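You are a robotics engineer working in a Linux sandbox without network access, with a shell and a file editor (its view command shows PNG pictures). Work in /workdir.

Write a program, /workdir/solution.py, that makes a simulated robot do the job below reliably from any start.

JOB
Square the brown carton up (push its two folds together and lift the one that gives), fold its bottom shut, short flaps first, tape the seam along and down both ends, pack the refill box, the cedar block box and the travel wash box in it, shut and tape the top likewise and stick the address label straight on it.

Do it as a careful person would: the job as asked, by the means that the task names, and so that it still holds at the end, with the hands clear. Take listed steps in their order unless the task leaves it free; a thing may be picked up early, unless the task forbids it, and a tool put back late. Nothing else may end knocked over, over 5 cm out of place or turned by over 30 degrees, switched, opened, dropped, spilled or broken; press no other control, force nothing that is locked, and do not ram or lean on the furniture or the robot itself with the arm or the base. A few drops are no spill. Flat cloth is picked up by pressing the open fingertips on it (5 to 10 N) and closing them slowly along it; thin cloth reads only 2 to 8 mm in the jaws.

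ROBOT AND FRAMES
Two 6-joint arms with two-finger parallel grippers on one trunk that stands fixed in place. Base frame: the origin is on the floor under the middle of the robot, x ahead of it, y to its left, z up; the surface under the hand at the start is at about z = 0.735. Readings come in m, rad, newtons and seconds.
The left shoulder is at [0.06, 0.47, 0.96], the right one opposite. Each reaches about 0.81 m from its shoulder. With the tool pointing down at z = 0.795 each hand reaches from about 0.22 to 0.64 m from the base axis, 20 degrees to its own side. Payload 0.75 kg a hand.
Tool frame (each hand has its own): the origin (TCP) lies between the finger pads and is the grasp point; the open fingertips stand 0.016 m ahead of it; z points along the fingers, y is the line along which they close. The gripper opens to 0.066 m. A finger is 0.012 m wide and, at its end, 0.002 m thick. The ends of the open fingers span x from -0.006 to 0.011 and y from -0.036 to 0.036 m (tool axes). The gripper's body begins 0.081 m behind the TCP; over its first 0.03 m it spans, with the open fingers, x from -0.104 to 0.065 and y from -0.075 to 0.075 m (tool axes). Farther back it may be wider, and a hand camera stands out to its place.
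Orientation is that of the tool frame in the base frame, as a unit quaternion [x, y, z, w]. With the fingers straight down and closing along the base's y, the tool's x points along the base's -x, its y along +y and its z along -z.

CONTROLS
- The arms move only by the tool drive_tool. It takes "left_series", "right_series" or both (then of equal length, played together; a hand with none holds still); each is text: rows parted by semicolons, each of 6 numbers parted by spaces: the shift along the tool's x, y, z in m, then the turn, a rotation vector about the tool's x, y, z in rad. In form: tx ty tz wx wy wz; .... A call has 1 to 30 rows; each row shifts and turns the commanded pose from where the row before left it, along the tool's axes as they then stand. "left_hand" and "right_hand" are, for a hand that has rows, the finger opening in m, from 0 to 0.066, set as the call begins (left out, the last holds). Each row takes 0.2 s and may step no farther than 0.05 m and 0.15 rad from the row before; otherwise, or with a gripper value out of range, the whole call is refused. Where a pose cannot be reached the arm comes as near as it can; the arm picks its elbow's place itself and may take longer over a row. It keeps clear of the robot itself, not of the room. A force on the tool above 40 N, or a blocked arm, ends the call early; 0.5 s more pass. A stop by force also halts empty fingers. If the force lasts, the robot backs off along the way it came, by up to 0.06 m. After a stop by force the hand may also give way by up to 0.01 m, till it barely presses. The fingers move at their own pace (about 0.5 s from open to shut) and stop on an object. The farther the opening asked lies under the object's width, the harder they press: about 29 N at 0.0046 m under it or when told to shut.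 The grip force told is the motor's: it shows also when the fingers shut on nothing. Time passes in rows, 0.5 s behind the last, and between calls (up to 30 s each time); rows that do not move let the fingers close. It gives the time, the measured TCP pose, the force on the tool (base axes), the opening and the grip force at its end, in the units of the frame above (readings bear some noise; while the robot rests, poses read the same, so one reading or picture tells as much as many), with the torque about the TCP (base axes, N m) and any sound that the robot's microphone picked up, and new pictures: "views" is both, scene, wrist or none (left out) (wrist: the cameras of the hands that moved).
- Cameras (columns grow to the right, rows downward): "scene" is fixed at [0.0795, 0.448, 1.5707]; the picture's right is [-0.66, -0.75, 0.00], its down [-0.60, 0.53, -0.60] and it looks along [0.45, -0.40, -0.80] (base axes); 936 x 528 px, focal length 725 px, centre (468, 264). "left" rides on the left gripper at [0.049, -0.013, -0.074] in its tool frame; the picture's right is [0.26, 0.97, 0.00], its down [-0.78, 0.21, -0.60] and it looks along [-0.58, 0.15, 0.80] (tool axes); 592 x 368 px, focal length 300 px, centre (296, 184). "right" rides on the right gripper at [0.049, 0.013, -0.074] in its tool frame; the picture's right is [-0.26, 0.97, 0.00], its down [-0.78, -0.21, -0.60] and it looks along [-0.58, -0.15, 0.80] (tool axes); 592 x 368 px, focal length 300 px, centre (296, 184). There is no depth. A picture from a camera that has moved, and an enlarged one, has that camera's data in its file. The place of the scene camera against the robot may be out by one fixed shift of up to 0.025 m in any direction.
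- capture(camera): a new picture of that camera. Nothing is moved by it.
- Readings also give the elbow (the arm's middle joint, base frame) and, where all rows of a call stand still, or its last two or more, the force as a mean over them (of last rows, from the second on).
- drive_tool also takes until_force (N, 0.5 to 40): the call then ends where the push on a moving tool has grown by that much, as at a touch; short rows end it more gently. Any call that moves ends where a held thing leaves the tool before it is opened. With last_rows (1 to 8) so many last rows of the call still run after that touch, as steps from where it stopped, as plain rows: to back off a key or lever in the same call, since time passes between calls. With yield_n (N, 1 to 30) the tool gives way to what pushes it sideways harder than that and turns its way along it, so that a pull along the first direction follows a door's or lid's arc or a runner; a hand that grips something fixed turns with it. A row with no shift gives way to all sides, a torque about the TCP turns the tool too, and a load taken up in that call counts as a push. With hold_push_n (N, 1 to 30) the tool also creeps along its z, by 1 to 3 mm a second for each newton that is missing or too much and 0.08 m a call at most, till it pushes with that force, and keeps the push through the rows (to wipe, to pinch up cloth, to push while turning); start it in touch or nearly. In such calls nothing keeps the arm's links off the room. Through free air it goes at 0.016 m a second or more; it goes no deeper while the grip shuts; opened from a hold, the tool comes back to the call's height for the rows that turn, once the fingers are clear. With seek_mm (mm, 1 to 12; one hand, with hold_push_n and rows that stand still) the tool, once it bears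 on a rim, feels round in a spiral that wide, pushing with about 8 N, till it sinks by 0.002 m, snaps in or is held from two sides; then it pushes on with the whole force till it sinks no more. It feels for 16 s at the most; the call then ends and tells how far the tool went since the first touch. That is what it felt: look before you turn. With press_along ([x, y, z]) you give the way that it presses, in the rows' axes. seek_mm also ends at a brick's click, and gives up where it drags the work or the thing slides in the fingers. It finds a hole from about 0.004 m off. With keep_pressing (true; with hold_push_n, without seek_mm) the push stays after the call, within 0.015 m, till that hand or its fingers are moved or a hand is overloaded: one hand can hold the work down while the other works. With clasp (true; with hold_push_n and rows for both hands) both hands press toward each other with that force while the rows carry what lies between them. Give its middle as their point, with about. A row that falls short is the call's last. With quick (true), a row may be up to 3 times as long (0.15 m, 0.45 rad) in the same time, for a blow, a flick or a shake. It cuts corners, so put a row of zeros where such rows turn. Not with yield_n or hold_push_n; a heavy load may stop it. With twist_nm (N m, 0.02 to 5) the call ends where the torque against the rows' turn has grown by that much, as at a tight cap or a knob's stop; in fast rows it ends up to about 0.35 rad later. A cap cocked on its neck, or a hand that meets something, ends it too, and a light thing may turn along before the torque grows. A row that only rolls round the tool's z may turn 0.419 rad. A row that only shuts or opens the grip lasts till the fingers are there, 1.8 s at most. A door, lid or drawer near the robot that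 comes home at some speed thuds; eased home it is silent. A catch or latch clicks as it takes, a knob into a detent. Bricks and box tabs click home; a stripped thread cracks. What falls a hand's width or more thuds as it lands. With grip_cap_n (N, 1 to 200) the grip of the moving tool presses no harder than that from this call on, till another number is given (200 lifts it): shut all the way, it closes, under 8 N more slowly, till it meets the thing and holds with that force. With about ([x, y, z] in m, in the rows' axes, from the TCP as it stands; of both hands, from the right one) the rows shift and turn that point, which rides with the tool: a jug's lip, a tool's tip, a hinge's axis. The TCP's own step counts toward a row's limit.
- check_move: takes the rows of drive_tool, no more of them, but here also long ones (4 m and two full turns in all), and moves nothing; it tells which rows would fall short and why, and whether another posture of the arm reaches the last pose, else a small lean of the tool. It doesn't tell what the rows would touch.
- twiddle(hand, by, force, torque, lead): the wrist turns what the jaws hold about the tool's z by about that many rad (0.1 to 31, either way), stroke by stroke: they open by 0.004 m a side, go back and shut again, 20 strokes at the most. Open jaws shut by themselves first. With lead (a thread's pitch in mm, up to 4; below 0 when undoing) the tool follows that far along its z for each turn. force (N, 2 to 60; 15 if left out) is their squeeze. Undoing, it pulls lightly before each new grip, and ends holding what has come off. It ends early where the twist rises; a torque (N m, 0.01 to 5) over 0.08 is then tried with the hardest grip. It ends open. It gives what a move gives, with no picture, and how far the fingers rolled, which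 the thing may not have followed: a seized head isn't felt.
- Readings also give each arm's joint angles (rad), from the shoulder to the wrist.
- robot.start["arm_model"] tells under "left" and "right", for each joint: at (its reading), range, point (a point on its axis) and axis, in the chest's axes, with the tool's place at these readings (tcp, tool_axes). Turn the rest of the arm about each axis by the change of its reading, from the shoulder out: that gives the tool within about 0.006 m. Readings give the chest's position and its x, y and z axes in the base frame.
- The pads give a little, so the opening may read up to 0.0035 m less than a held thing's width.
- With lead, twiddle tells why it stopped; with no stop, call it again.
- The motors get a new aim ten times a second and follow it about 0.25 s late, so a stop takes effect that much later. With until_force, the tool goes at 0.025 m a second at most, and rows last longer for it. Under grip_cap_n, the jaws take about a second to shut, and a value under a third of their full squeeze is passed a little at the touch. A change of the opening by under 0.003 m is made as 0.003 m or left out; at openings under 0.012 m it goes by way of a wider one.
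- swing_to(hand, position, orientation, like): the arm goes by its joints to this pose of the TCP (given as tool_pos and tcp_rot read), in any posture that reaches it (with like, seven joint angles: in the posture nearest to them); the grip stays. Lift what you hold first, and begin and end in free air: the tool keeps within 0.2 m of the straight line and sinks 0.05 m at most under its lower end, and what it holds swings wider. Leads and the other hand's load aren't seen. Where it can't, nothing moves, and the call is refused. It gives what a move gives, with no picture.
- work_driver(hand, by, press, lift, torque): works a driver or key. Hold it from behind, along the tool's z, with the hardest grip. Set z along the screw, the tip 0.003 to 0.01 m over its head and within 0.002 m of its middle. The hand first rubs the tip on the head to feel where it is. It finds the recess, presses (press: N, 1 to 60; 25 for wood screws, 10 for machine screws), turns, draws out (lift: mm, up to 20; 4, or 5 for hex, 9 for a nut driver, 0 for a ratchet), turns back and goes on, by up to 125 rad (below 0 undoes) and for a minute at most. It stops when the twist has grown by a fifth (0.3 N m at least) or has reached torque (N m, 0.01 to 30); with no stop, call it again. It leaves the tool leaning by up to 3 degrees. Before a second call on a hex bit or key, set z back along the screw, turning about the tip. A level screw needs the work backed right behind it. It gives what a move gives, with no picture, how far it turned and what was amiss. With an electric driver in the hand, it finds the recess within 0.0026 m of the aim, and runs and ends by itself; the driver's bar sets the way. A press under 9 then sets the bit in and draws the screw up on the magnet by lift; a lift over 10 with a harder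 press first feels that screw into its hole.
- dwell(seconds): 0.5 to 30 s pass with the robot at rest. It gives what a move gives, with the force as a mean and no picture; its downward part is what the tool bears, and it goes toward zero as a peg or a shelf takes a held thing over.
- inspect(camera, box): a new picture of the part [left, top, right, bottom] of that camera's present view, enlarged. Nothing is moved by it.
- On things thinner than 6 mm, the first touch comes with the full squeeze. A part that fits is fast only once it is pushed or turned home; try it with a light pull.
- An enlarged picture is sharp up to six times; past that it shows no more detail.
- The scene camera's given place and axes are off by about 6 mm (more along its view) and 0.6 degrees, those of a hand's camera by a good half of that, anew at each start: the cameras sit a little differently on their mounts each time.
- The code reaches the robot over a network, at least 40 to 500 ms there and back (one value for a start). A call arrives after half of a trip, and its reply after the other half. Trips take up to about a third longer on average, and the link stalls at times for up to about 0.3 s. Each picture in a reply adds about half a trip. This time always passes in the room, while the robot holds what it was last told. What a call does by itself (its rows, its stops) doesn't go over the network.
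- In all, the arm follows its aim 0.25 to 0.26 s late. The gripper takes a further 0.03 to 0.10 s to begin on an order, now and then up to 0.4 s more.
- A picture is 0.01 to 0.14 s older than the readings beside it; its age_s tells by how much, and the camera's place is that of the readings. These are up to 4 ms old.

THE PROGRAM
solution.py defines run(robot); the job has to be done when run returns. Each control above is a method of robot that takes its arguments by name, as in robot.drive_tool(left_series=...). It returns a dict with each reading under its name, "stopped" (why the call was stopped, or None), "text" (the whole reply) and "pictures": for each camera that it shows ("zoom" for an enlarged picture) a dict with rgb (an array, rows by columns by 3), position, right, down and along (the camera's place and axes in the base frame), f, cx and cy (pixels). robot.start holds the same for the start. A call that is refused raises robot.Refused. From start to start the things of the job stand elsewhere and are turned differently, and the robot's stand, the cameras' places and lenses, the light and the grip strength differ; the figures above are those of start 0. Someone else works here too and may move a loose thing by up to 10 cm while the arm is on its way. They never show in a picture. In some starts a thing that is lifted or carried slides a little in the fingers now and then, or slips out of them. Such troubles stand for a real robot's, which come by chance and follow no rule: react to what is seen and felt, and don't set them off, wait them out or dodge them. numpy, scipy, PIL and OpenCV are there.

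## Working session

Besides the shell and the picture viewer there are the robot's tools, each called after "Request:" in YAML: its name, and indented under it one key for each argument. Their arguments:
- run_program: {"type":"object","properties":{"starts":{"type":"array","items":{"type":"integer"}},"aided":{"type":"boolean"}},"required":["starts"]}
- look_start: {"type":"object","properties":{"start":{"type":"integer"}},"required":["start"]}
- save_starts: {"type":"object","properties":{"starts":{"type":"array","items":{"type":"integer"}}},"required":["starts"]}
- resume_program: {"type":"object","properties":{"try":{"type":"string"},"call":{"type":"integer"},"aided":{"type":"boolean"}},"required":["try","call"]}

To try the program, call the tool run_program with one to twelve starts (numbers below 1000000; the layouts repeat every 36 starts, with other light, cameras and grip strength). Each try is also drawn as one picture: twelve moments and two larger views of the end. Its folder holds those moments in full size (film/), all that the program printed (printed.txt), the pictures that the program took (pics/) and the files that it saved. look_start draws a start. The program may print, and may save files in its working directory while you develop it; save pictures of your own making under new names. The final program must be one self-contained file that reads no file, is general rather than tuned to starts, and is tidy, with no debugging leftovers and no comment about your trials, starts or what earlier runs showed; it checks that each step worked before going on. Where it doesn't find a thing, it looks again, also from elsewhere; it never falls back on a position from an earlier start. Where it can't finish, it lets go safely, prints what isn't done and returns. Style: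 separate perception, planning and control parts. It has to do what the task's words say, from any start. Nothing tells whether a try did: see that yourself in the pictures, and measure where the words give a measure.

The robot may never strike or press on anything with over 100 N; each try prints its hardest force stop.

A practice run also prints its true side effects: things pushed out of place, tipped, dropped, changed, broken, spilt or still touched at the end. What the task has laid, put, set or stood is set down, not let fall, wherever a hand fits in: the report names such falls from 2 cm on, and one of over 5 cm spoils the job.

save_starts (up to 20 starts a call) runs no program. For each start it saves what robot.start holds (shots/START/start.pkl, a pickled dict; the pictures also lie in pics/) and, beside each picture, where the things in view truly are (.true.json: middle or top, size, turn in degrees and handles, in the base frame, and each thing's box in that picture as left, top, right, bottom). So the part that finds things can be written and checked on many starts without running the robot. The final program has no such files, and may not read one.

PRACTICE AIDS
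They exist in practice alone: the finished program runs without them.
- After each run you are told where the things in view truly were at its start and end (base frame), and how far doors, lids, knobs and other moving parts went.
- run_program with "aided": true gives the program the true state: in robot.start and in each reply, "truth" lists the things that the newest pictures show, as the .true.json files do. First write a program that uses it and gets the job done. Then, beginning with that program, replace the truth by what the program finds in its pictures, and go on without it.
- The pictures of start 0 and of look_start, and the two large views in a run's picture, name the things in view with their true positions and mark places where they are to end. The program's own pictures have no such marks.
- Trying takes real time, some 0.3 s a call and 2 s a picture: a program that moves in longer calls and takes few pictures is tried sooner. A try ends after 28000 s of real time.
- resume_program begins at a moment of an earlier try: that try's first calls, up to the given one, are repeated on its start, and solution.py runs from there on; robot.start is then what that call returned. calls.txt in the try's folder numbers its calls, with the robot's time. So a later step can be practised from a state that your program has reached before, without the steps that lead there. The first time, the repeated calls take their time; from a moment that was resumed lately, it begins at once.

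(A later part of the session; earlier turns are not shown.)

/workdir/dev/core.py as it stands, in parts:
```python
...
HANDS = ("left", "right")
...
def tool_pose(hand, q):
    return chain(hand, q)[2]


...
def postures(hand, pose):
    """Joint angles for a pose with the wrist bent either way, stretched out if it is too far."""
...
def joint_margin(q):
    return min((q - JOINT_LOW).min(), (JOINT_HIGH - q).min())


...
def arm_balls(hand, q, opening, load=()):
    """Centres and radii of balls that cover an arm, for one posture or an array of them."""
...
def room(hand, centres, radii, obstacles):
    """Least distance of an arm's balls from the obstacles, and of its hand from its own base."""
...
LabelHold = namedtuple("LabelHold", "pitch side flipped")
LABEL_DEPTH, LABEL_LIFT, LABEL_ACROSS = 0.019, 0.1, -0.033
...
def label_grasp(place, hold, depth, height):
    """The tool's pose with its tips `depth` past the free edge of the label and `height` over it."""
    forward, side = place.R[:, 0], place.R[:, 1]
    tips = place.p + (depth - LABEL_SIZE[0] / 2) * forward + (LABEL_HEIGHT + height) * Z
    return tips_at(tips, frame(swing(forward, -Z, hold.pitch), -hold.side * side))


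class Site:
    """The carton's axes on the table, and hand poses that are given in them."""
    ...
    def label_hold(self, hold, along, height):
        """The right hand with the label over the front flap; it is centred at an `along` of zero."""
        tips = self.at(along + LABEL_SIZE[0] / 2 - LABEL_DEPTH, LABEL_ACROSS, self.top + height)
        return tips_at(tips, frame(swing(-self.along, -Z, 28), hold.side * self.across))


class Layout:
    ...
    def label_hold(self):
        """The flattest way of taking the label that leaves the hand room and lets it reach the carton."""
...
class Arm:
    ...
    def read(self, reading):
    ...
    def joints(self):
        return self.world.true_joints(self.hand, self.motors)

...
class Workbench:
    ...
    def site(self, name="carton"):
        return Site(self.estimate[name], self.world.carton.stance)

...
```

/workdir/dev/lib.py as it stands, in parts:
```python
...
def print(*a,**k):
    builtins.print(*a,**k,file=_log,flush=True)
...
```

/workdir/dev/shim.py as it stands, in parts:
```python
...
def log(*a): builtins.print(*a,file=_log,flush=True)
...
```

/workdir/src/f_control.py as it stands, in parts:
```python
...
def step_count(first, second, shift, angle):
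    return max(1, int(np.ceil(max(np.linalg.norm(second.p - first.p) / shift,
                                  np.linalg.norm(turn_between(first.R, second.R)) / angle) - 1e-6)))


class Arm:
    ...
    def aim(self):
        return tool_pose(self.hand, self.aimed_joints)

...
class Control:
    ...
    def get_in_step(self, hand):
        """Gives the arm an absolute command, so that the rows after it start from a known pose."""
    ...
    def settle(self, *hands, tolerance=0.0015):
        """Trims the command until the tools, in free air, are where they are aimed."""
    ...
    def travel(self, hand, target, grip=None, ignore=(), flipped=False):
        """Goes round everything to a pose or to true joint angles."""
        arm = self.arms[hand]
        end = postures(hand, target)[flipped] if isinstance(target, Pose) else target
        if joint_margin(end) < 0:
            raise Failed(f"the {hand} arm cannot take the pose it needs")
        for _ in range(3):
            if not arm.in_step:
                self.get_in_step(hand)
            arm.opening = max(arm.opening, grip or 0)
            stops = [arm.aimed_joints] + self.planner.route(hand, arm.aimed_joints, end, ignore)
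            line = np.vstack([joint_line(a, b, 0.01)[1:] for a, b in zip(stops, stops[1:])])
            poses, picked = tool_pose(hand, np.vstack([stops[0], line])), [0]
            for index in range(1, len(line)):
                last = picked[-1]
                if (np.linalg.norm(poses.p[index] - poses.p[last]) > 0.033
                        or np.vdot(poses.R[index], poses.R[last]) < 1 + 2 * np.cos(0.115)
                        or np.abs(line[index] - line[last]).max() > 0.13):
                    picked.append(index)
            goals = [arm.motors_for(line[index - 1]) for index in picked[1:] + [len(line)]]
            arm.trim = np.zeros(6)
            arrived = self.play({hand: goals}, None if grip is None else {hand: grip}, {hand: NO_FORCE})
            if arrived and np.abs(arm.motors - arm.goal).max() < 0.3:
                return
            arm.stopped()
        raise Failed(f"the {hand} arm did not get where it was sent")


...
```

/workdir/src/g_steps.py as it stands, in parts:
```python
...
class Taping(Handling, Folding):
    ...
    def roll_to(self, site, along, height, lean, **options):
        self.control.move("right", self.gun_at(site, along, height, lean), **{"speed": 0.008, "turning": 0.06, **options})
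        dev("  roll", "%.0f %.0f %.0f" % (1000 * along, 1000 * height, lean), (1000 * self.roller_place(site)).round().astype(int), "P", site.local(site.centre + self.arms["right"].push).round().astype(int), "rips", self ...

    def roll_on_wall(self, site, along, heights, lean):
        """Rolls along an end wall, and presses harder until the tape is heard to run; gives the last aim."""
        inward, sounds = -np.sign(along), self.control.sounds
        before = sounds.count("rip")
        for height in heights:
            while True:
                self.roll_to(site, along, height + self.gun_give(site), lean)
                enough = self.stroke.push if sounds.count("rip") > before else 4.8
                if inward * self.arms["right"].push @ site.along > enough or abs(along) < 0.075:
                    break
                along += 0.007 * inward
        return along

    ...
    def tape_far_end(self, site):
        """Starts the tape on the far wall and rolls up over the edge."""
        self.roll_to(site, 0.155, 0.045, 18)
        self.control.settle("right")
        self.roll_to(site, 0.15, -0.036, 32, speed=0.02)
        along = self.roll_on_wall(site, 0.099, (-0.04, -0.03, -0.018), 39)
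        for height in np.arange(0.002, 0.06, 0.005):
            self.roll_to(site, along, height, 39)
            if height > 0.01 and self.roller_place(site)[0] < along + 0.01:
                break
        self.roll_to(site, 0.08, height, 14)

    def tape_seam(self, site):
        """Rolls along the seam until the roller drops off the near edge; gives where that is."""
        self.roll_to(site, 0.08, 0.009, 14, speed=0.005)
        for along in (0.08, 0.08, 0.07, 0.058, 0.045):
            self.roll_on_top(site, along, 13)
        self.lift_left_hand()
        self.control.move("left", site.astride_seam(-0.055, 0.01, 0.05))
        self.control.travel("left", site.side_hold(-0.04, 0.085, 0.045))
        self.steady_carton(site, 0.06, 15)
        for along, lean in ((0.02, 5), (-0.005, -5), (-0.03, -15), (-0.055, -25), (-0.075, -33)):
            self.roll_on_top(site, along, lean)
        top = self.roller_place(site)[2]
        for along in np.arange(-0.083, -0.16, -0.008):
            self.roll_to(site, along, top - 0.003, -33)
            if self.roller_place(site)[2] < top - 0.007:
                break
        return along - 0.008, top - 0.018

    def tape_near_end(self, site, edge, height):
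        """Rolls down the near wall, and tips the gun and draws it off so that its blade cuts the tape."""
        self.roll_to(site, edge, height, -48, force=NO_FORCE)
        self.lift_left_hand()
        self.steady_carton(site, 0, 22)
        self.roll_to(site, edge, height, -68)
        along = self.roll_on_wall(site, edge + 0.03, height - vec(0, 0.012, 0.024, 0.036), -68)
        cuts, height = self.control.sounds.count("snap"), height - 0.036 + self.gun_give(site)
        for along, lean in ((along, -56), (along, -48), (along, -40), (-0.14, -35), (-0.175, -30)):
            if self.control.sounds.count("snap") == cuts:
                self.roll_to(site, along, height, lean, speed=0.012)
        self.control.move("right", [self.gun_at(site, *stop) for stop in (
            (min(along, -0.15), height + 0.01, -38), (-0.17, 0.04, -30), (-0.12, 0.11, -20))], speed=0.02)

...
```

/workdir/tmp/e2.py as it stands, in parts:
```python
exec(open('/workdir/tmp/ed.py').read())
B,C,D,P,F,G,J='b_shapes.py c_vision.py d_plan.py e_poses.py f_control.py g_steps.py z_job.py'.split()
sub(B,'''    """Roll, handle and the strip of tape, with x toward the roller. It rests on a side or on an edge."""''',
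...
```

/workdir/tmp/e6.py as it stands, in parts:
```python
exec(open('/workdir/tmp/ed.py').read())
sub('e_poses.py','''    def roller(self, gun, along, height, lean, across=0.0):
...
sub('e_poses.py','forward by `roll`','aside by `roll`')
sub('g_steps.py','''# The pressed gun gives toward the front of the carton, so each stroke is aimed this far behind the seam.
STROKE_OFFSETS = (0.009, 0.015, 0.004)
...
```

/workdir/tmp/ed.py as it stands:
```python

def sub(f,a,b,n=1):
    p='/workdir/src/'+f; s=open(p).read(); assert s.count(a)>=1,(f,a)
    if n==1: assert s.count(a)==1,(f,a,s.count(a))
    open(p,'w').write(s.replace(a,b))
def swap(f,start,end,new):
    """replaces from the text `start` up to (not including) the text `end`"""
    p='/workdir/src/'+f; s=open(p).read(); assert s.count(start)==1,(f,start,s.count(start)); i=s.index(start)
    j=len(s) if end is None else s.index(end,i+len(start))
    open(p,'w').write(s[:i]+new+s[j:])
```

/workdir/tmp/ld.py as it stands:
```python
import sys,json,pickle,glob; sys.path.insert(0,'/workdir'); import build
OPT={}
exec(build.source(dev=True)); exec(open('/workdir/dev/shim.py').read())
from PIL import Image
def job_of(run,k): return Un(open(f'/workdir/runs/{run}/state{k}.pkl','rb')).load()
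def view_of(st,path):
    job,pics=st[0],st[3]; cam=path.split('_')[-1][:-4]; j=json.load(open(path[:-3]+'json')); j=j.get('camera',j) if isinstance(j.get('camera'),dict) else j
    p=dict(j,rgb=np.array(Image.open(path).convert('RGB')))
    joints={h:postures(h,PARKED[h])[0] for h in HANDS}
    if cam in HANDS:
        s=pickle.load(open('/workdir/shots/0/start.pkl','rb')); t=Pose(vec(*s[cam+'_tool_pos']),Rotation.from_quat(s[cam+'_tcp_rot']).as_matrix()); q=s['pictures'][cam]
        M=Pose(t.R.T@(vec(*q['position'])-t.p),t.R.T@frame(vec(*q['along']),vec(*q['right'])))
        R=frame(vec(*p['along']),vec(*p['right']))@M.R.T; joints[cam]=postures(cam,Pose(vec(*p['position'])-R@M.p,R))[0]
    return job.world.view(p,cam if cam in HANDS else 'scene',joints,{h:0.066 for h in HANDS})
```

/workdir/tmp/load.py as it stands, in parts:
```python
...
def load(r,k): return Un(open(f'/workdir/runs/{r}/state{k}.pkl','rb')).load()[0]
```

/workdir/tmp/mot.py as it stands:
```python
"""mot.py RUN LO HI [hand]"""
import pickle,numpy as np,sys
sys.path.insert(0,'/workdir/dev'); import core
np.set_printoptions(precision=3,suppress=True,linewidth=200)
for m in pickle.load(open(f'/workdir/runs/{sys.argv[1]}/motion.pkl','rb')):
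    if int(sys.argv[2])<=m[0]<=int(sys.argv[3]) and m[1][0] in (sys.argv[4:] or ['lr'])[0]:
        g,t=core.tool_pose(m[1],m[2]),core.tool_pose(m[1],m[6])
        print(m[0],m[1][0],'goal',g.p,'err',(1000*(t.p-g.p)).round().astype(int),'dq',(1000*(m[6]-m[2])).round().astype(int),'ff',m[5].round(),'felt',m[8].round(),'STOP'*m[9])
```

```bash
cd /workdir && awk '$1>=740 && $1<=776' runs/099_start285/log.txt | sed -e 's/   roll / /' -e 's/ rips / r/' | cut -c1-110 | tail -16; python3 tmp/mot.py 099_start285 762 778 | cut -c1-130; grep -c "!!" runs/099_start285/log.txt; grep "!!\|STOP" runs/099_start285/log.txt | grep -v heard | head -5; sed -n '/^ *77[3-5] /p' runs/099_start285/calls.txt | cut -c1-300
```

```text
751 99 -27 39 [120 4 -32] P [-4 -5 3] r2 w 22.0 33  
752 99 -13 39 [119 4 -19] P [-4 -6 4] r2 w 22.0 33  
753 99 2 39 [119 4 -3] P [-4 -5 3] r3 w 22.0 33  
754 99 7 39 [119 4 1] P [-4 -5 3] r3 w 22.0 34  
755 99 12 39 [114 6 12] P [-3 -4 1] r3 w 22.0 33  
756 99 17 39 [102 6 17] P [-1 -3 1] r3 w 22.0 34  
757 80 17 14 [79 7 22] P [0 -2 0] r3 w 21.7 33  
758 80 9 14 [81 7 16] P [0 1 -1] r3 w 21.7 32  
759 80 13 13 [82 4 13] P [-1 -1 -6] r4 w 21.7 33  
760 80 10 13 [81 5 12] P [0 0 -7] r4 w 21.7 32  
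761 70 9 13 [74 3 12] P [0 1 -6] r5 w 21.7 32  
762 58 9 13 [62 3 12] P [0 2 -6] r5 w 21.7 32  
763 45 9 13 [49 2 12] P [-1 2 -6] r6 w 21.7 32  
774 20 9 5 [18 2 11] P [0 7 -13] r7 w 21.7 32  
775 -5 8 -5 [-9 1 11] P [1 13 -18] r8 w 21.7 32  
776 -30 8 -15 [-37 1 11] P [1 7 -3] r9 w 21.7 33  
762 r goal [ 0.459 -0.077  1.065] err [ 0 -3  4] dq [ -3 -11   2  -6   5 -10] ff [-0. -0. -7.] felt [5. 4. 2.] 
763 r goal [ 0.448 -0.07   1.064] err [-1 -4  4] dq [ -4 -13   5  -6   6 -11] ff [-0. -0. -7.] felt [5. 3. 3.] 
764 l goal [0.342 0.019 0.887] err [-3  3 -2] dq [ 3 -8 20 -3 -6  5] ff [0. 0. 0.] felt [-4.  5.  6.] 
765 l goal [0.341 0.019 0.911] err [-2  0 -4] dq [ 3  5  5 -2 -3  5] ff [0. 0. 0.] felt [ 1. -1. -2.] 
766 l goal [0.309 0.052 0.934] err [-1  1 -5] dq [-2  5  5  9 -7 -3] ff [0. 0. 0.] felt [ 2. -5. -1.] 
767 l goal [0.377 0.139 0.943] err [ 0  1 -5] dq [-2  7  7 -1 -7 -7] ff [0. 0. 0.] felt [-3.  3. -1.] 
768 l goal [0.366 0.107 0.933] err [ 0  2 -5] dq [ -2   1  11  -3 -11 -14] ff [0. 0. 0.] felt [-4.  1.  1.] 
769 l goal [0.408 0.052 0.907] err [ 0  3 -5] dq [-3  0 14 -3 -8 -8] ff [0. 0. 0.] felt [-4.  4.  1.] 
770 l goal [0.408 0.052 0.907] err [ 1  1 -2] dq [-2  2  4  2 -4  0] ff [0. 0. 0.] felt [-5.  3. -0.] 
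771 l goal [0.408 0.052 0.907] err [1 0 0] dq [-1  3 -6  0  2  3] ff [0. 0. 0.] felt [-5.  3. -1.] 
772 l goal [0.408 0.052 0.891] err [ 0  0 -1] dq [ 1  4 -5 -2  4  5] ff [0. 0. 0.] felt [1. 1. 2.] 
773 l goal [0.408 0.052 0.891] err [-1  1 -5] dq [  0   5   8   1  -4 -10] ff [ -0.  -0. -15.] felt [ 5. -2. 13.] 
774 r goal [ 0.404 -0.044  1.074] err [-2 -2  2] dq [ -5  -8   2  20  13 -25] ff [-0. -0. -7.] felt [4. 4. 1.] 
775 r goal [ 0.353 -0.014  1.08 ] err [-3 -2  3] dq [ -2  -8  -4  30  19 -27] ff [-0. -0. -7.] felt [4. 4. 1.] 
776 r goal [0.302 0.016 1.08 ] err [-3 -1  3] dq [ -4  -8  -8  54  12 -42] ff [-0. -0. -7.] felt [-1. -5. -4.] 
777 r goal [0.25  0.046 1.074] err [-3 -1  4] dq [ -6  -9 -18  67  10 -52] ff [-0. -0. -7.] felt [ 0. -7. -2.] 
778 r goal [0.21  0.07  1.064] err [-5  0  6] dq [ -1  -9 -25  64   6 -47] ff [-0. -0. -7.] felt [-0. -6. -1.] 
37
773 1100.1 s drive_tool
774 1102.1 s drive_tool
775 1104.4 s drive_tool
```

```bash
cd /workdir && python3 - <<'EOF'
import pickle,numpy as np
np.set_printoptions(precision=2,suppress=True,linewidth=200)
for run,cs in (('099_start285',(747,748,763,774,775,776,777,778,785,797,815,818,819,820,821)),('099_start283',range(700,760,6))):
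    M=pickle.load(open(f'runs/{run}/motion.pkl','rb'))
    for m in M:
        if m[0] in cs and m[1]=='right': print(m[0],m[2],'way',m[3].round().astype(int),'trim',(m[4]*1000).round().astype(int),'dq',((m[6]-m[2])*1000).round().astype(int))
EOF
ls runs/099_start285 | head -30 | tr '\n' ' '
```

```text
747 [ 0.4   0.49  0.99  0.7   1.15 -0.59] way [ 1 -1  1 -1 -1 -1] trim [  7 -18   3  -4  -9 -18] dq [-1  2  3 -5  0  1]
748 [ 0.4   0.49  0.99  0.7   1.15 -0.59] way [ 1 -1 -1  1 -1 -1] trim [  7 -20   1  -1  -9 -18] dq [-1 -5  1 -3 -3 -3]
763 [ 0.66  0.23  1.47  0.6   0.77 -0.54] way [ 1 -1  1 -1 -1  1] trim [  7 -20   1  -1  -9 -18] dq [ -4 -13   5  -6   6 -11]
774 [ 0.82  0.16  1.54  0.33  0.65 -0.33] way [ 1 -1  1 -1 -1  1] trim [  7 -20   1  -1  -9 -18] dq [ -5  -8   2  20  13 -25]
775 [ 1.03  0.12  1.58 -0.13  0.61  0.05] way [ 1 -1  1 -1  0  1] trim [  7 -20   1  -1  -9 -18] dq [ -2  -8  -4  30  19 -27]
776 [ 1.23  0.15  1.56 -0.56  0.68  0.41] way [ 1  1 -1 -1  1  1] trim [  7 -20   1  -1  -9 -18] dq [ -4  -8  -8  54  12 -42]
777 [ 1.42  0.23  1.5  -0.85  0.84  0.62] way [ 1  1 -1 -1  1  1] trim [  7 -20   1  -1  -9 -18] dq [ -6  -9 -18  67  10 -52]
778 [ 1.55  0.33  1.42 -1.    0.98  0.69] way [ 1  1 -1 -1  1  1] trim [  7 -20   1  -1  -9 -18] dq [ -1  -9 -25  64   6 -47]
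785 [ 1.65  0.44  1.25 -0.99  1.1   0.7 ] way [ 1  1 -1  1  1  0] trim [  7 -20   1  -1  -9 -18] dq [  0  -4 -24  66   6 -27]
797 [ 1.91  0.97  0.83 -1.38  1.45  0.54] way [ 1  1 -1 -1  1 -1] trim [  7 -20   1  -1  -9 -18] dq [  4 -11 -68  46   0 -64]
815 [ 1.7   0.51  1.19 -0.97  1.11  0.76] way [ 1  1 -1  1  1 -1] trim [  7 -20   1  -1  -9 -18] dq [  1  -9 -49  45  13 -51]
821 [ 0.63 -0.03  2.02 -0.59  1.41 -1.05] way [-1 -1  1 -1 -1 -1] trim [0 0 0 0 0 0] dq [ -2  -2  -5  32  16 -12]
712 [ 0.37  0.51  0.95  0.71  1.19 -0.61] way [ 1 -1  1  1 -1 -1] trim [  0 -17  10   4   0  -2] dq [ 2 -2 -2 -4 -1  1]
718 [ 0.31  0.68  1.01  1.    1.26 -0.65] way [ 1 -1 -1 -1  1  1] trim [  0 -17  10   4   0  -2] dq [-25  -6  -1 -11  -9  -2]
724 [ 0.56  0.3   1.38  0.65  0.87 -0.63] way [ 1  0  1  1 -1 -1] trim [  0 -17  10   4   0  -2] dq [ -2 -13  12   2  -4  -8]
742 [ 1.53  0.36  1.36 -0.96  1.03  0.64] way [ 1  1 -1 -1  1  1] trim [  0 -17  10   4   0  -2] dq [ -8 -19  16  10  -4 -13]
calls.txt film film.png fits log.txt motion.pkl pics printed.txt solution.py state0.pkl state0.txt state1.pkl state1.txt state10.pkl state10.txt state2.pkl state2.txt state3.pkl state3.txt state4.pkl state4.txt state5.pkl state5.txt state6.pkl state6.txt state7.pkl state7.txt state8.pkl state8.txt state9.pkl 
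```

```bash
cd /workdir && cat > tmp/drift.py <<'EOF'
exec(open('/workdir/tmp/ld.py').read())
M=pickle.load(open(f'runs/{sys.argv[1]}/motion.pkl','rb')); lo,hi,st=map(int,sys.argv[2:5])
for m in [m for m in M if m[1]=='right' and lo<=m[0]<=hi][::st]:
    a,b=tool_pose('right',m[2]),tool_pose('right',m[6])
    print(m[0],a.p.round(3),'dp',((b.p-a.p)*1000).round(),'rot',(1000*Rotation.from_matrix(b.R@a.R.T).as_rotvec()).round(),'w',m[7])
EOF
python3 tmp/drift.py 099_start285 761 790 2;python3 tmp/drift.py 099_start285 814 845 2; grep -n "^8[23][0-9] " runs/099_start285/calls.txt | grep -v "drive_tool\|capture"; cat runs/099_start285/state10.txt
```

```text
761 [ 0.47  -0.083  1.065] dp [-1. -4.  4.] rot [ -5. -13.   5.] w 5
763 [ 0.448 -0.07   1.064] dp [-1. -4.  4.] rot [ -5. -14.   7.] w 5
775 [ 0.353 -0.014  1.08 ] dp [-3. -2.  3.] rot [-3. 13. 10.] w 5
777 [0.25  0.046 1.074] dp [-3. -1.  4.] rot [-3. 36.  9.] w 5
779 [0.203 0.074 1.064] dp [-3. -0.  6.] rot [ 0. 37.  6.] w 5
781 [0.19  0.082 1.064] dp [-5.  0.  6.] rot [ 3. 40.  7.] w 5
783 [0.176 0.09  1.064] dp [-5.  0.  0.] rot [-1. 51.  5.] w 5
785 [0.162 0.099 1.064] dp [-7.  0.  1.] rot [-0. 55.  3.] w 5
787 [0.149 0.107 1.064] dp [-5.  0.  2.] rot [-2. 59.  2.] w 5
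789 [0.094 0.133 1.023] dp [-4.  2. 18.] rot [ 7. 39. 14.] w 5
814 [0.149 0.106 1.035] dp [-4.  3. 16.] rot [ 7. 28. 20.] w 5
816 [0.21  0.071 1.18 ] dp [ 2.  0. 12.] rot [13. 19. 14.] w 5
822 [ 0.356 -0.359  0.808] dp [-12.  -0.  -3.] rot [-3. 36. -9.] w 5
824 [ 0.356 -0.359  0.808] dp [-0.  1. -1.] rot [ 5.  0. -1.] w 5
826 [ 0.356 -0.359  0.758] dp [-0.  1. -1.] rot [ 8. -3. -4.] w 0
828 [ 0.373 -0.269  0.945] dp [-7. -1. -2.] rot [  8.  30. -17.] w 0
832 [ 0.324 -0.147  1.069] dp [-1. -1.  0.] rot [ 4. 30. -9.] w 0
835 [ 0.426 -0.115  0.991] dp [-2. -2. -4.] rot [  0.  29. -11.] w 0
837 [ 0.493 -0.128  0.986] dp [-3. -2. -6.] rot [-0. 28. -9.] w 0
681
```

```bash
cd /workdir && cat > tmp/drift2.py <<'EOF'
exec(open('/workdir/tmp/ld.py').read())
for d in sorted(glob.glob(f'runs/{sys.argv[1]}*')):
  M=pickle.load(open(d+'/motion.pkl','rb'))
  for h in HANDS:
    E=[]
    for m in M:
        if m[1]==h and not m[4].any() and not m[5].any() and m[7]==0 and m[0]<1200:
            a,b=tool_pose(h,m[2]),tool_pose(h,m[6])
            if a.p[2]>0.93: E.append(np.r_[m[0],1000*Rotation.from_matrix(b.R@a.R.T).as_rotvec()])
    E=np.array(E); o=[]
    for lo in range(0,int(E[-1,0]),100):
        e=E[(E[:,0]>=lo)&(E[:,0]<lo+100)]; o.append('%3.0f'%np.linalg.norm(np.median(e[:,1:],0)) if len(e) else '  -')
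    print(d[-3:],h[0],' '.join(o))
EOF
python3 tmp/drift2.py 099
```

```text
275 l   1   7   5   8  27  27   6   8   5
275 r   6   3   5   9   6   4   6   9   5
276 l   2   4   6   7   9   5   4   7   7
276 r   6   3   3  12   7   3   4  12   4
278 l   3   7   4   8   9   8  11  12  13  13  12
278 r   5   3   4   8  13   4   6   4   9   5   5
279 l   3   8   6   5  10   6   5  25  26  26
279 r   3   -   5   9   4   7   4  10   4   8
280 l   2   4   8   7  25   7   5   7
280 r   3   3   1   5   4   3   4   2   5
281 l   2   7   7   9  28   2   5   7   6
281 r   4   2   4   5  15   4   3   -   6
282 l   4   4   6   6  22  24  28  23  25  28  30
282 r   5   1   2   4  10   2   7   4   9   6  10
283 l   2   4   7  11   5   4  10  13  14
283 r   2   3   5   5  10   2   7   6  12
284 l   1   3  11   4   8   8  10  14  23   8   5   5
284 r   4   7   -   2   5   4   7   7   6   2   2   2
285 l   4   5  11   8   6   3  10   6   6   4   6   8
285 r   7   4   6   -   7  33  33  28  31  28  31  33
286 l   3   7   6   6   6   6   4   4
286 r   4   5   6   4   2   5   4   5
287 l   4   6   3   5   7   8   4   5  28  26  24  26
287 r   5   4   6   -   5   7 581   1   5   5   5   3
```

```bash
cd /workdir && cat > tmp/drift3.py <<'EOF'
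exec(open('/workdir/tmp/ld.py').read())
import re
for run,h,lo,hi in (('099_start285','right',380,560),('099_start282','left',330,470),('099_start279','left',640,760),('099_start287','left',720,860)):
    M=pickle.load(open(f'runs/{run}/motion.pkl','rb')); o=[]
    for m in M:
        if m[1]==h and not m[4].any() and not m[5].any() and lo<m[0]<hi:
            a,b=tool_pose(h,m[2]),tool_pose(h,m[6])
            if a.p[2]>0.9: o.append((m[0],'%d:%.0f'%(m[0],1000*np.linalg.norm(Rotation.from_matrix(b.R@a.R.T).as_rotvec()))))
    for l in open(f'runs/{run}/calls.txt'):
        if 'swing' in l and lo<int(l.split()[0])<hi: o.append((int(l.split()[0]),'SW'+l.split()[0]))
    for l in open(f'runs/{run}/log.txt'):
        m=re.match(r' +(STOP|!!) (\d+) (.*)',l)
        if m and lo<int(m.group(2))<hi and 'heard' not in l: o.append((int(m.group(2)),'<%s %s>'%(m.group(2),m.group(3)[:60])))
    print(run[-3:],h,' '.join(x for _,x in sorted(o))[:900])
EOF
python3 tmp/drift3.py
```

```text
285 right 394:9 401:8 402:8 405:9 406:10 408:8 409:8 410:8 412:5 430:14 431:14 433:10 434:9 436:33 437:26 439:27 459:28
282 left 372:5 380:10 381:9 383:10 384:8 386:10 394:15 395:12 397:12 398:10 400:16 401:13 403:11 404:13 406:10 407:6 409:6 <437 right hand out of reach, approached as far as the arm can: r> SW439 441:20 442:19 453:31 465:25 466:23 468:24 469:22
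279 left <644 stopped in row 5 (right hand): the held thing left the tool;> SW650 SW652 653:7 654:5 662:17 663:17 665:14 666:11 668:10 669:9 671:9 <676 left hand out of reach, approached as far as the arm can: ro> SW702 703:13 704:13 706:10 728:26 729:30 731:29 733:18 734:19 735:22 737:24
287 left <730 stopped in row 4 (left hand): the held thing left the tool; > SW736 SW738 739:12 740:7 742:8 743:8 745:5 754:4 755:5 763:10 764:10 766:18 789:6 790:5 792:7 813:27 814:29 816:31 832:27 833:27 835:22 836:27 838:29 839:28 840:29 842:25
```

```bash
cd /workdir && cat > tmp/e7.py <<'EOF'
exec(open('/workdir/tmp/ed.py').read())
sub('f_control.py','''            if arrived and np.abs(arm.motors - arm.goal).max() < 0.3:
                return
''','''            if arrived and np.abs(arm.motors - arm.goal).max() < 0.3:
                if step_count(arm.pose, arm.aim, 0.012, 0.018) > 1:
                    self.get_in_step(hand)
                return
''')
sub('g_steps.py','''        inward, sounds = -np.sign(along), self.control.sounds
        before = sounds.count("rip")
''','''        inward, sounds = -np.sign(along), self.control.sounds
        before = max(sounds.count("rip"), 1)
''')
sub('g_steps.py','''"""Rolls along an end wall, and presses harder until the tape is heard to run; gives the last aim."""''','''"""Rolls along an end wall, harder until the tape is heard to run on from its start; gives the last aim."""''')
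sub('g_steps.py','''        self.roll_to(site, 0.15, -0.036, 32, speed=0.02)
        along = self.roll_on_wall(site, 0.099, (-0.04, -0.03, -0.018), 39)
''','''        self.roll_to(site, 0.15, -0.04, 32, speed=0.02)
        along = self.roll_on_wall(site, 0.099, (-0.045, -0.032, -0.018), 39)
''')
sub('g_steps.py','''        self.roll_to(site, edge, height, -68)
''','''        self.roll_to(site, edge, height, -68)
        self.control.settle("right", tolerance=0.004)
''')
sub('g_steps.py','np.arange(-0.083, -0.16, -0.008)','np.arange(-0.083, -0.14, -0.008)')
EOF
python3 tmp/e7.py
L=runs/099_start284/log.txt; awk '$1>=520 && $1<=558' $L | grep " roll" | sed -e 's/   roll / /' -e 's/ rips / r/' | cut -c1-70 | sed -n 1,14p; grep -n "TROUBLE" $L | head -3 | cut -c1-200; sed -n '/=== 11/,/TROUBLE/p' $L | cut -c1-160 | tail -22
```

```text
525 20 7 5 [22 5 10] P [0 -3 -4] r8 w 21.6 32  
526 -5 7 -5 [-1 5 10] P [-1 -3 -4] r9 w 21.6 32  
527 -30 7 -15 [-26 7 10] P [-1 -1 -8] r11 w 21.6 32  
528 -55 7 -25 [-51 7 9] P [-1 0 -7] r11 w 21.6 32  
529 -75 6 -33 [-71 7 7] P [-1 0 -6] r11 w 21.6 32  
530 -83 4 -33 [-78 7 7] P [-1 0 -8] r11 w 21.6 32  
531 -91 4 -33 [-87 7 7] P [-1 0 -8] r11 w 21.6 33  
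532 -99 4 -33 [-95 7 7] P [-1 0 -8] r11 w 21.6 32  
533 -107 4 -33 [-103 7 7] P [-1 1 -8] r11 w 21.6 32  
534 -115 4 -33 [-110 6 7] P [-1 1 -8] r11 w 21.6 32  
535 -123 4 -33 [-127 4 0] P [0 1 -4] r11 w 21.6 32  
536 -131 -11 -48 [-134 5 -12] P [0 1 3] r11 w 21.6 32  
544 -131 -11 -68 [-133 5 -12] P [-1 2 1] r11 w 21.6 32  
545 -101 -11 -68 [-125 4 -16] P [5 2 0] r11 w 22.1 34  
81:TROUBLE 175 step 2 the flat carton could not be drawn within reach ['square_up', 'draw_carton_near']
388:TROUBLE 968 step 10 the left hand was stopped on its way ['fold_long_flaps', 'crease_long_flap', 'move', 'move_both']
475:TROUBLE 1185 step 12 the right arm cannot take the pose it needs ['stick_label', 'take_label', 'travel']
=== 11 tape the top done: call 1168 t 1632 cpu 6
1171   see r car 1.00(0 0 0) [93 90 91 90 91]
1174   see r lab 1.00(-1 -0 -0)
1182 label 36 1 1 0.0 33.2 
1185   zoom
TROUBLE 1185 step 12 the right arm cannot take the pose it needs ['stick_label', 'take_label', 'travel']
```

```bash
cd /workdir && sed -n '/^class Labelling/,$p' src/g_steps.py; sed -n '/def label_grasp/,/^class Site/p;/def label_hold(self, hold/,/^class Layout/p;/    def label_hold(self):/,/def flat_place/p' src/e_poses.py; sed -n 1,42p src/z_job.py
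```

```text
class Labelling(Workbench):
    def take_label(self, hold):
        """Pinches the label's free edge, peels it off the feeder and brings it over the carton."""
        control, arm = self.control, self.arms["right"]
        slope = np.tan(np.radians(hold.pitch))

        def pose(depth, height):
            return label_grasp(self.world.place("label"), hold, depth, height)

        self.approach("right", "label", lambda: pose(-0.02, 0.06), grip=0.03, flipped=hold.flipped)
        control.move("right", pose(-0.015, 0.02 * slope), speed=0.015)
        control.settle("right")
        control.move("right", pose(LABEL_DEPTH, -0.003 * slope), speed=0.008)
        control.settle("right")
        control.move("right", pose(LABEL_DEPTH, 0.018 * slope), grip=0, speed=0.002, hold=4)
        dev("label", hold, arm.opening, arm.squeeze)
        arm.carry("label", [vec(0, 0, 0.04, 0.05), vec(0, 0, 0.08, 0.06)])
        self.world.known.add("label")
        control.move("right", [pose(0.002, 0.005 + 0.018 * slope), pose(-0.008, 0.025)], speed=0.004)
        control.move("right", [pose(-0.008, 0.06), pose(0, LABEL_LIFT)], speed=0.008)
        dev_zoom(arm.tips, 0.15)
        control.travel("right", self.site().label_hold(hold, 0, 0.15))
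        self.estimate.loosen("label", [0.004, 0.004, 0.04])
        if self.eyes.examine(self.eyes.zoom(self.world.corners("label")), ["label"], least=GOOD, may_have_moved=False):
            arm.carry(None)
            raise Failed("the label stayed on the feeder")

    def dab(self, site, along):
        pose = site.astride_seam(along, LABEL_ACROSS, 0.002, 28)
        self.control.move("left", [shifted(pose, 0.02 * Z), pose], speed=0.01)
        self.control.stay(["left"], 3, force={"left": -8 * Z})

    def lift_finger(self):
        self.control.stay(["left"], 1, force={"left": NO_FORCE})
        self.control.shift("left", 0.02 * Z)

    def lay_label(self, hold):
        """Lowers the label's far end onto the carton, has the left hand stick that down, and lets go."""
        control = self.control
        self.approach("left", "carton", lambda: self.site().astride_seam(-0.11, LABEL_ACROSS, 0.07, 28), grip=0)
        site = self.site()
        control.travel("right", site.label_hold(hold, 0, 0.15))
        control.move("right", site.label_hold(hold, -0.022, 0.09))
        control.settle("right")
        stops = (-0.022, 0.07), (-0.01, 0.05), (-0.004, 0.035), (0, 0.02), (0, 0.013)
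        control.move("right", [site.label_hold(hold, *stop) for stop in stops], speed=0.005)
        self.arms["right"].carry(None)
        self.label_laid = True
        self.estimate.set("stuck label", np.r_[site.at(0, LABEL_ACROSS, 0)[:2], site.state[2]], [0.015, 0.015, 0.15])
        self.dab(site, -0.04)
        dev_zoom(site.at(0, 0, 0.15), 0.15)
        control.grip("right", 0.01, 3)
        control.move("right", site.label_hold(hold, 0.03, 0.016), speed=0.005)
        control.move("right", site.label_hold(hold, 0.05, 0.08))
        self.park("right")
        self.lift_finger()

    def stick_label(self):
        if self.label_laid:
            self.approach("left", "carton", lambda: self.site().astride_seam(-0.04, LABEL_ACROSS, 0.07, 28), grip=0)
        else:
            if not self.arms["right"].cargo:
                self.eyes.locate("carton", "right")
                self.label_hold = self.layout.label_hold()
                self.take_label(self.label_hold)
            self.lay_label(self.label_hold)
        site = self.site()
        for along in (0, 0.04):
            self.dab(site, along)
            self.lift_finger()
        self.control.shift("left", 0.07 * Z - 0.03 * site.along)
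        self.check_label()

    def check_label(self):
        self.world.known.add("stuck label")
        try:
            self.eyes.locate("stuck label", "left")
        except Failed:
            self.world.known.discard("stuck label")
            self.label_laid = False
            raise
        self.eyes.examine(self.control.capture("left"), ["carton"], may_have_moved=False)
        askew = np.degrees(wrap(self.estimate["stuck label"][2] - self.estimate["carton"][2], np.pi))
        dev("stuck", self.site().local(self.world.place("stuck label").p), askew, box_truth("address label", self.site()))
        if abs(askew) > 10:
            raise Failed(f"the label sticks {abs(askew):.0f} degrees askew")


def label_grasp(place, hold, depth, height):
    """The tool's pose with its tips `depth` past the free edge of the label and `height` over it."""
    forward, side = place.R[:, 0], place.R[:, 1]
    tips = place.p + (depth - LABEL_SIZE[0] / 2) * forward + (LABEL_HEIGHT + height) * Z
    return tips_at(tips, frame(swing(forward, -Z, hold.pitch), -hold.side * side))


class Site:
    def label_hold(self, hold, along, height):
        """The right hand with the label over the front flap; it is centred at an `along` of zero."""
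        tips = self.at(along + LABEL_SIZE[0] / 2 - LABEL_DEPTH, LABEL_ACROSS, self.top + height)
        return tips_at(tips, frame(swing(-self.along, -Z, 28), hold.side * self.across))


class Layout:
    def label_hold(self):
        """The flattest way of taking the label that leaves the hand room and lets it reach the carton."""
        obstacles, place = self.planner.obstacles(["label"]), self.world.place("label")
        site = Site(self.estimate["carton"], "upright")

        def merit(hold):
            stops = ((-0.02, 0.06), (-0.015, 0.01), (LABEL_DEPTH, 0), (0, LABEL_LIFT))
            poses = [label_grasp(place, hold, *stop) for stop in stops]
            joints = np.array([postures("right", pose)[hold.flipped] for pose in poses])
            sticking = postures("right", site.label_hold(hold, 0, 0.01))[0]
            free = min(room("right", *arm_balls("right", joints, 0.02), obstacles).min(), 0.012)
            margin = min(joint_margin(joints), joint_margin(sticking), np.abs(joints[:, 4]).min(), 0.25)
            return 100 * free + 10 * margin - 0.01 * hold.pitch - 0.1 * hold.flipped + 0.02 * hold.side

        return max((LabelHold(*hold) for hold in itertools.product(range(16, 37, 4), (1, -1), (0, 1))), key=merit)

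    def flat_place(self):
class Recovering(Taping, Filling):
    """What is done between a step that went wrong and its next attempt."""

    def withdraw(self):
        """Stops pressing, puts back what is still held, and takes the hands out of the work."""
        self.control.stay(HANDS, 2, force={hand: NO_FORCE for hand in HANDS})
        for action in (self.back_out, self.put_back, self.park):
            for hand in HANDS:
                with contextlib.suppress(Failed):
                    action(hand)

    def back_out(self, hand):
        arm = self.arms[hand]
        if not arm.cargo and 0.001 < arm.opening < 0.025:
            self.control.grip(hand, 0.04)
        if self.planner.clearance(hand, arm.joints)[0] < 0.02:
            pose = backed_off(arm.pose, 0.055 - 0.04 * abs(arm.pose.R[2, 2]))
            self.control.move(hand, [pose, shifted(pose, max(TABLE + 0.29 - pose.p[2], 0) * Z)], speed=0.015)

    def put_back(self, hand):
        arm = self.arms[hand]
        if arm.cargo == "gun" and self.gun_hung_from:
            self.lay_hanging_gun(*self.gun_hung_from)
        elif arm.cargo == "gun":
            self.put_gun_back()
        elif arm.cargo not in (None, "label"):
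            self.set_down(hand, arm.origin)

    def look_again(self):
        """Finds out how the carton now stands and where fallen things lie, and brings the gun back to its place."""
        if "carton" in self.world.known and self.world.carton.stance != "lying":
            loose_flaps = (self.estimate["carton"][4:] > 0.1) & (self.world.carton.stance not in self.joined)
            self.estimate.loosen("carton", np.r_[0.015, 0.015, 0.1, 0.05, 0.3 * loose_flaps])
            for hand in HANDS[::-1]:
                if not self.arms[hand].cargo:
                    self.eyes.locate("carton", hand)
                    self.park(hand)
        for name in sorted(self.world.fallen):
            self.find_fallen(name)
        if self.gun_home is not None:
            self.restore_gun()
```

```bash
cd /workdir && cat > tmp/l2.py <<'EOF'
exec(open('/workdir/tmp/ld.py').read())
job=job_of('099_start284',11)[0]; w=job.world; site=Site(w.estimate['carton'],'upright'); print(site.state,w.estimate['label'],w.estimate['gun'])
obstacles,place=job.planner.obstacles(['label']),w.place('label')
for side in (1,-1):
    print('side',side,[(h,[round(joint_margin(postures('right',site.label_hold(LabelHold(20,side,0),a,h))[f]),2) for f in (0,1)]) for a,h in ((0,0.15),(0,0.12),(-0.022,0.09),(0,0.013),(0.05,0.08))], postures('right',site.label_hold(LabelHold(20,side,0),0,0.15))[0])
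for hold in itertools.product((16,24,36),(1,-1),(0,1)):
    hold=LabelHold(*hold); joints=np.array([postures("right",label_grasp(place,hold,*s))[hold.flipped] for s in ((-0.02, 0.06), (-0.015, 0.01), (LABEL_DEPTH, 0), (0, LABEL_LIFT))])
    print(tuple(hold),'free %.3f margin %.2f q4 %.2f'%(room("right",*arm_balls("right",joints,0.02),obstacles).min(),joint_margin(joints),np.abs(joints[:,4]).min()))
EOF
python3 tmp/l2.py;  L=runs/099_start284/log.txt; awk '$1>=505 && $1<=558' $L | grep " roll\|heard" | sed -e 's/   roll / /' -e 's/ rips / r/' | cut -c1-70 | sed -n '1,9p;23,34p'; awk '$1>=440 && $1<=500' $L | grep "held" | cut -c1-150; grep -h " label [0-9]" runs/09[29]*/log.txt | awk '{print $3,$4,$5}' | sort | uniq -c
```

```text
[ 0.3609  0.0055 -0.5623] [ 0.506  -0.3801  0.2199] [ 0.343  -0.3544 -1.2979]
side 1 [(0.15, [np.float64(-0.01), np.float64(-0.16)]), (0.12, [np.float64(0.1), np.float64(-0.1)]), (0.09, [np.float64(0.21), np.float64(-0.0)]), (0.013, [np.float64(0.19), np.float64(0.04)]), (0.08, [np.float64(0.02), np.float64(-0.23)])] [0.5991 0.9614 0.4745 1.0944 1.9947 3.0686]
side -1 [(0.15, [np.float64(0.2), np.float64(-0.16)]), (0.12, [np.float64(0.26), np.float64(-0.1)]), (0.09, [np.float64(0.33), np.float64(-0.0)]), (0.013, [np.float64(0.19), np.float64(0.04)]), (0.08, [np.float64(0.02), np.float64(-0.23)])] [ 0.5991  0.9614  0.4745  1.0944  1.9947 -0.073 ]
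(16, 1, 0) free -0.033 margin -0.04 q4 0.95
(16, 1, 1) free -0.033 margin 0.35 q4 0.95
(16, -1, 0) free -0.033 margin -0.04 q4 0.95
(16, -1, 1) free -0.033 margin 0.35 q4 0.95
(24, 1, 0) free -0.015 margin -0.04 q4 0.65
(24, 1, 1) free -0.015 margin 0.37 q4 0.65
(24, -1, 0) free -0.015 margin -0.04 q4 0.65
(24, -1, 1) free -0.015 margin 0.37 q4 0.65
(36, 1, 0) free 0.012 margin -0.03 q4 0.24
(36, 1, 1) free 0.012 margin 0.46 q4 0.24
(36, -1, 0) free 0.012 margin -0.03 q4 0.24
(36, -1, 1) free 0.012 margin 0.46 q4 0.24
505 92 7 39 [114 3 0] P [-4 0 1] r3 w 22.1 33  
506 92 12 39 [113 3 7] P [-4 0 0] r3 w 22.1 34  
507 92 17 39 [99 5 16] P [-1 -1 1] r4 w 22.1 33  
508 80 17 14 [82 7 17] P [0 -2 0] r4 w 21.8 33  
509 80 9 14 [83 9 13] P [-1 -3 0] r4 w 21.8 32  
510 80 10 13 [82 6 12] P [-1 -2 -8] r5 w 21.6 33  
511 80 9 13 [82 6 12] P [-1 -4 -6] r5 w 21.6 32  
512 70 9 13 [75 5 11] P [-1 -2 -6] r5 w 21.6 32  
513 58 8 13 [62 6 11] P [-1 -3 -5] r6 w 21.6 32  
544 -131 -11 -68 [-133 5 -12] P [-1 2 1] r11 w 21.6 32  
545 -101 -11 -68 [-125 4 -16] P [5 2 0] r11 w 22.1 34  
546 -94 -11 -68 [-113 4 -17] P [4 2 1] r11 w 23.5 33  
547 -87 1 -68 [-110 5 -7] P [5 0 1] r11 w 23.8 33  
548 -80 4 -68 [-106 4 -4] P [5 2 1] r11 w 23.8 33  
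549 -80 -4 -68 [-106 5 -8] P [5 1 1] r11 w 23.8 33  
550 -80 -16 -68 [-105 5 -19] P [5 2 1] r11 w 23.8 33  
551 -80 -27 -68 [-106 5 -30] P [5 2 1] r11 w 23.8 34  
552 -80 -27 -56 [-101 5 -34] P [4 1 1] r11 w 23.8 33  
553 -80 -27 -48 [-101 4 -34] P [4 1 1] r11 w 23.8 33  
554 -80 -27 -40 [-102 4 -34] P [4 1 1] r11 w 23.8 33  
555 -140 -27 -35 [-143 5 -28] P [0 1 0] r11 w 23.0 33  
481 held gun 1 [2.0 -0.3 3.3 -6.3 -22.2 -8.1] [1.8 2.0 1.9 18.2 9.3 32.9] 
484 held gun 2 [1.4 -0.5 2.7 -7.6 -25.3 -1.9] [1.0 1.6 1.7 17.3 8.0 15.7] 
496 held [-13.7 3.3 -0.7] [0.0 0.8 0.0] bbf=90 btf=1 fbf=90 lbf=92 lw=87
      4 16 1 0
      1 24 1 0
      2 28 1 0
      8 32 1 0
      2 36 -1 0
      3 36 1 0
      2 36 1 1
```

```bash
cd /workdir && L=runs/099_start284/log.txt; awk '$1>=484 && $1<=575' $L | grep -v " roll" | cut -c1-170; sed -n '/=== 1 /,/=== 2 /p' $L | grep -v " lag" | cut -c1-130 | head -40; sed -n '/def draw_carton_near/,/def on_fold/p' src/g_steps.py;  sed -n '/def flat_place/,/def work_areas/p' src/e_poses.py
```

```text
484   see l car 0.93(0 -2 0) [87 47 90 49 87]
484   see l hel 0.84
484 held gun 2 [1.4 -0.5 2.7 -7.6 -25.3 -1.9] [1.0 1.6 1.7 17.3 8.0 15.7] 
488   see l car 0.79(0 -1 1) [87 47 91 49 86]
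495   see l car 0.72(-0 -1 1) [87 89 91 89 91]
496 held [-13.7 3.3 -0.7] [0.0 0.8 0.0] bbf=90 btf=1 fbf=90 lbf=92 lw=87
496   seam [-2.41 -146.8 -62.4 -40.3 31.4 52.2] [0.535 59.1 -47.4] 
558 tape 11 1 bbf=90 fbf=90 lbf=92 lw=88
571   see r gun 0.80(-0 -0 0)
575   see r car 0.89(0 1 -0) [88 91 91 84 81]
=== 1 make room for the carton done: call 64 t 102 cpu 4
67   see l fla 0.81(-2 0 -0)
73   see r fla 0.87(-0 -1 -0)
86 drag [79.1 19.4 -277.8] 15.3 10.2 [-2.3 3.8 0.8] [-0.2 -2.9 -0.2] 
89   see l fla? 0.10
90   see r fla? 0.10
93   see l fla* 0.97(-2 -1 0)
96   see l fla 0.81(-1 0 -0)
102   see r fla 0.83(-0 -1 0)
114 drag [86.3 9.2 -368.1] 16.5 10.1 [-1.8 4.2 0.6] [-0.2 -3.4 -0.1] 
117   see l fla? 0.08
118   see r fla? 0.10
121   see l fla* 0.99(1 -2 0)
124   see l fla 0.81(-1 -1 -0)
130   see r fla 0.78(-0 -2 -0)
142 drag [87.2 6.5 -383.5] 17.1 9.9 [-3.1 3.0 2.2] [-0.7 -1.1 -0.1] 
145   see l fla? 0.06
146   see r fla? 0.12
149   see l fla* 0.97(-1 -1 -1)
152   see l fla 0.94(-0 -0 -1)
158   see r fla 0.89(0 -1 -1)
168 drag [85.6 5.3 -373.5] 16.4 9.8 [-4.8 4.0 -1.1] [0.3 -3.2 -0.1] 
171   see l fla? 0.05
172   see r fla? 0.17
175   see l fla 0.93(-0 -1 -1)
TROUBLE 175 step 2 the flat carton could not be drawn within reach ['square_up', 'draw_carton_near']
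179   after C[0.33, 0.079, 0.737] y-66 t0 []
179 restore 0 True [343.6 -354.2 -1.31] [342.4 -353.7 -1.31] 
182   see l fla 0.93(-0 0 -1)
188   see r fla 0.80(0 -1 -1)
201 drag [70.0 1.7 -304.4] 16.7 10.1 [-4.0 4.4 -0.0] [-0.6 -2.2 0.0] 
204   see l fla? 0.05
205   see r fla? 0.32
208   see l fla 0.98(2 -3 -1)
211   see l fla 0.97(0 -1 -1)
217   see r fla 0.96(1 -2 -1)
227 drag [69.2 2.8 -302.6] 15.6 9.9 [-5.9 5.7 -0.2] [-0.4 -1.5 -0.2] 
230   see l fla? 0.19
231   see r fla? 0.30
234   see l fla 0.95(0 -2 -1)
    def draw_carton_near(self):
        """Slides the flat carton under two fingertips to where both hands can work on its folds."""
        control = self.control
        for _ in range(4):
            if np.linalg.norm(vec(1, 1, 0.2) * (self.layout.flat_place() - self.estimate["flat carton"])) < 0.016:
                return
            for hand in HANDS:
                self.approach(hand, "flat carton", lambda: self.site("flat carton").drag_finger(hand, 0.07), grip=0)
            here, there = self.site("flat carton"), Site(self.layout.flat_place())
            control.move_both({hand: here.drag_finger(hand, 0.018) for hand in HANDS}, speed=0.02)
            control.touch_down(HANDS)
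            height = {hand: self.arms[hand].tips[2] - TABLE for hand in HANDS}
            control.stay(HANDS, 2, force={hand: -6 * Z for hand in HANDS})
            control.move_both({hand: [here.toward(there, share).drag_finger(hand, height[hand])
                                      for share in (0.25, 0.5, 0.75, 1, 1.1)] for hand in HANDS}, speed=0.01)
            dev("drag", there.state - here.state, height, [arm.pose.p - arm.aim.p for arm in self.arms.values()])
            control.stay(HANDS, 1, force={hand: NO_FORCE for hand in HANDS})
            control.move_both({hand: there.drag_finger(hand, 0.09) for hand in HANDS}, hold=1)
            self.estimate.set("flat carton", there.state, [0.02, 0.02, 0.1])
            if not all([self.eyes.glance(hand, "flat carton") for hand in HANDS]):
                self.eyes.locate("flat carton", "left")
        raise Failed("the flat carton could not be drawn within reach")

    def square_up(self):
        control, outside = self.control, {"left": LEFT_FOLD - 0.018, "right": RIGHT_FOLD + 0.016}
        for heights in FOLD_HEIGHTS:
            self.draw_carton_near()
            for hand, opening in (("left", 0), ("right", WIDE_OPEN)):
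                self.approach(hand, "flat carton", grip=opening,
                              pose_for=lambda: self.site("flat carton").fold_finger(hand, outside[hand], 0.06))
            site = self.site("flat carton")
            control.move_both({hand: site.fold_finger(hand, outside[hand], 0.009) for hand in HANDS}, speed=0.02)
            control.touch_down(HANDS)
            table = {hand: self.on_fold(site, hand)[2] for hand in HANDS}
            dev("table", table)
            if (self.open_folds(site, {hand: table[hand] + height for hand, height in zip(HANDS, heights)})
                    and self.work_folds(site, table)):
                break
            control.stay(HANDS, 3, force={hand: NO_FORCE for hand in HANDS})
            control.move_both({hand: [site.fold_finger(hand, outside[hand] + 0.01 * MIRROR[hand], height)
                                      for height in (self.on_fold(site, hand)[2], 0.1)] for hand in HANDS}, speed=0.01)
            self.estimate.loosen("flat carton", [0.02, 0.02, 0.08])
        else:
            raise Failed("the carton's folds did not give")
        self.world.known.discard("flat carton")
        self.expect_carton("lying", np.r_[site.at(0.145, 0, 0)[:2], site.state[2]], 85, [0] * 4, 0.015)
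        self.park("right")
        self.eyes.locate("carton", "left")
        if abs(np.degrees(self.estimate["carton"][3]) - 87) > 14:
            raise Failed("the carton did not stay square")

    def on_fold(self, site, hand):
    def flat_place(self):
        """The nearest place for the flat carton at which both hands can work on its folds."""
        here, gun = self.estimate["flat carton"], self.world.corners("gun")
        places = [vec(*place) for place in itertools.product(
            np.arange(0.4, 0.461, 0.01), np.arange(0.03, 0.151, 0.01), np.radians(np.arange(-98, -83, 2)))]
        places.sort(key=lambda place: np.linalg.norm(vec(1, 1, 0.2) * (place - here)))
        obstacles = self.planner.obstacles(["flat carton", *BOX_SIZES])[len(FURNITURE):]
        for place in places:
            site = Site(place)
            finger = postures("right", site.fold_finger("right", RIGHT_FOLD + 0.016, 0))[0]
            if (footprint_gap(site.area((0, RIGHT_FOLD), (-0.14, 0.14)), gun) > 0.015
                    and room("right", *arm_balls("right", finger, WIDE_OPEN), obstacles) > 0.004):
                return place
        return places[0]

    def work_areas(self):
```

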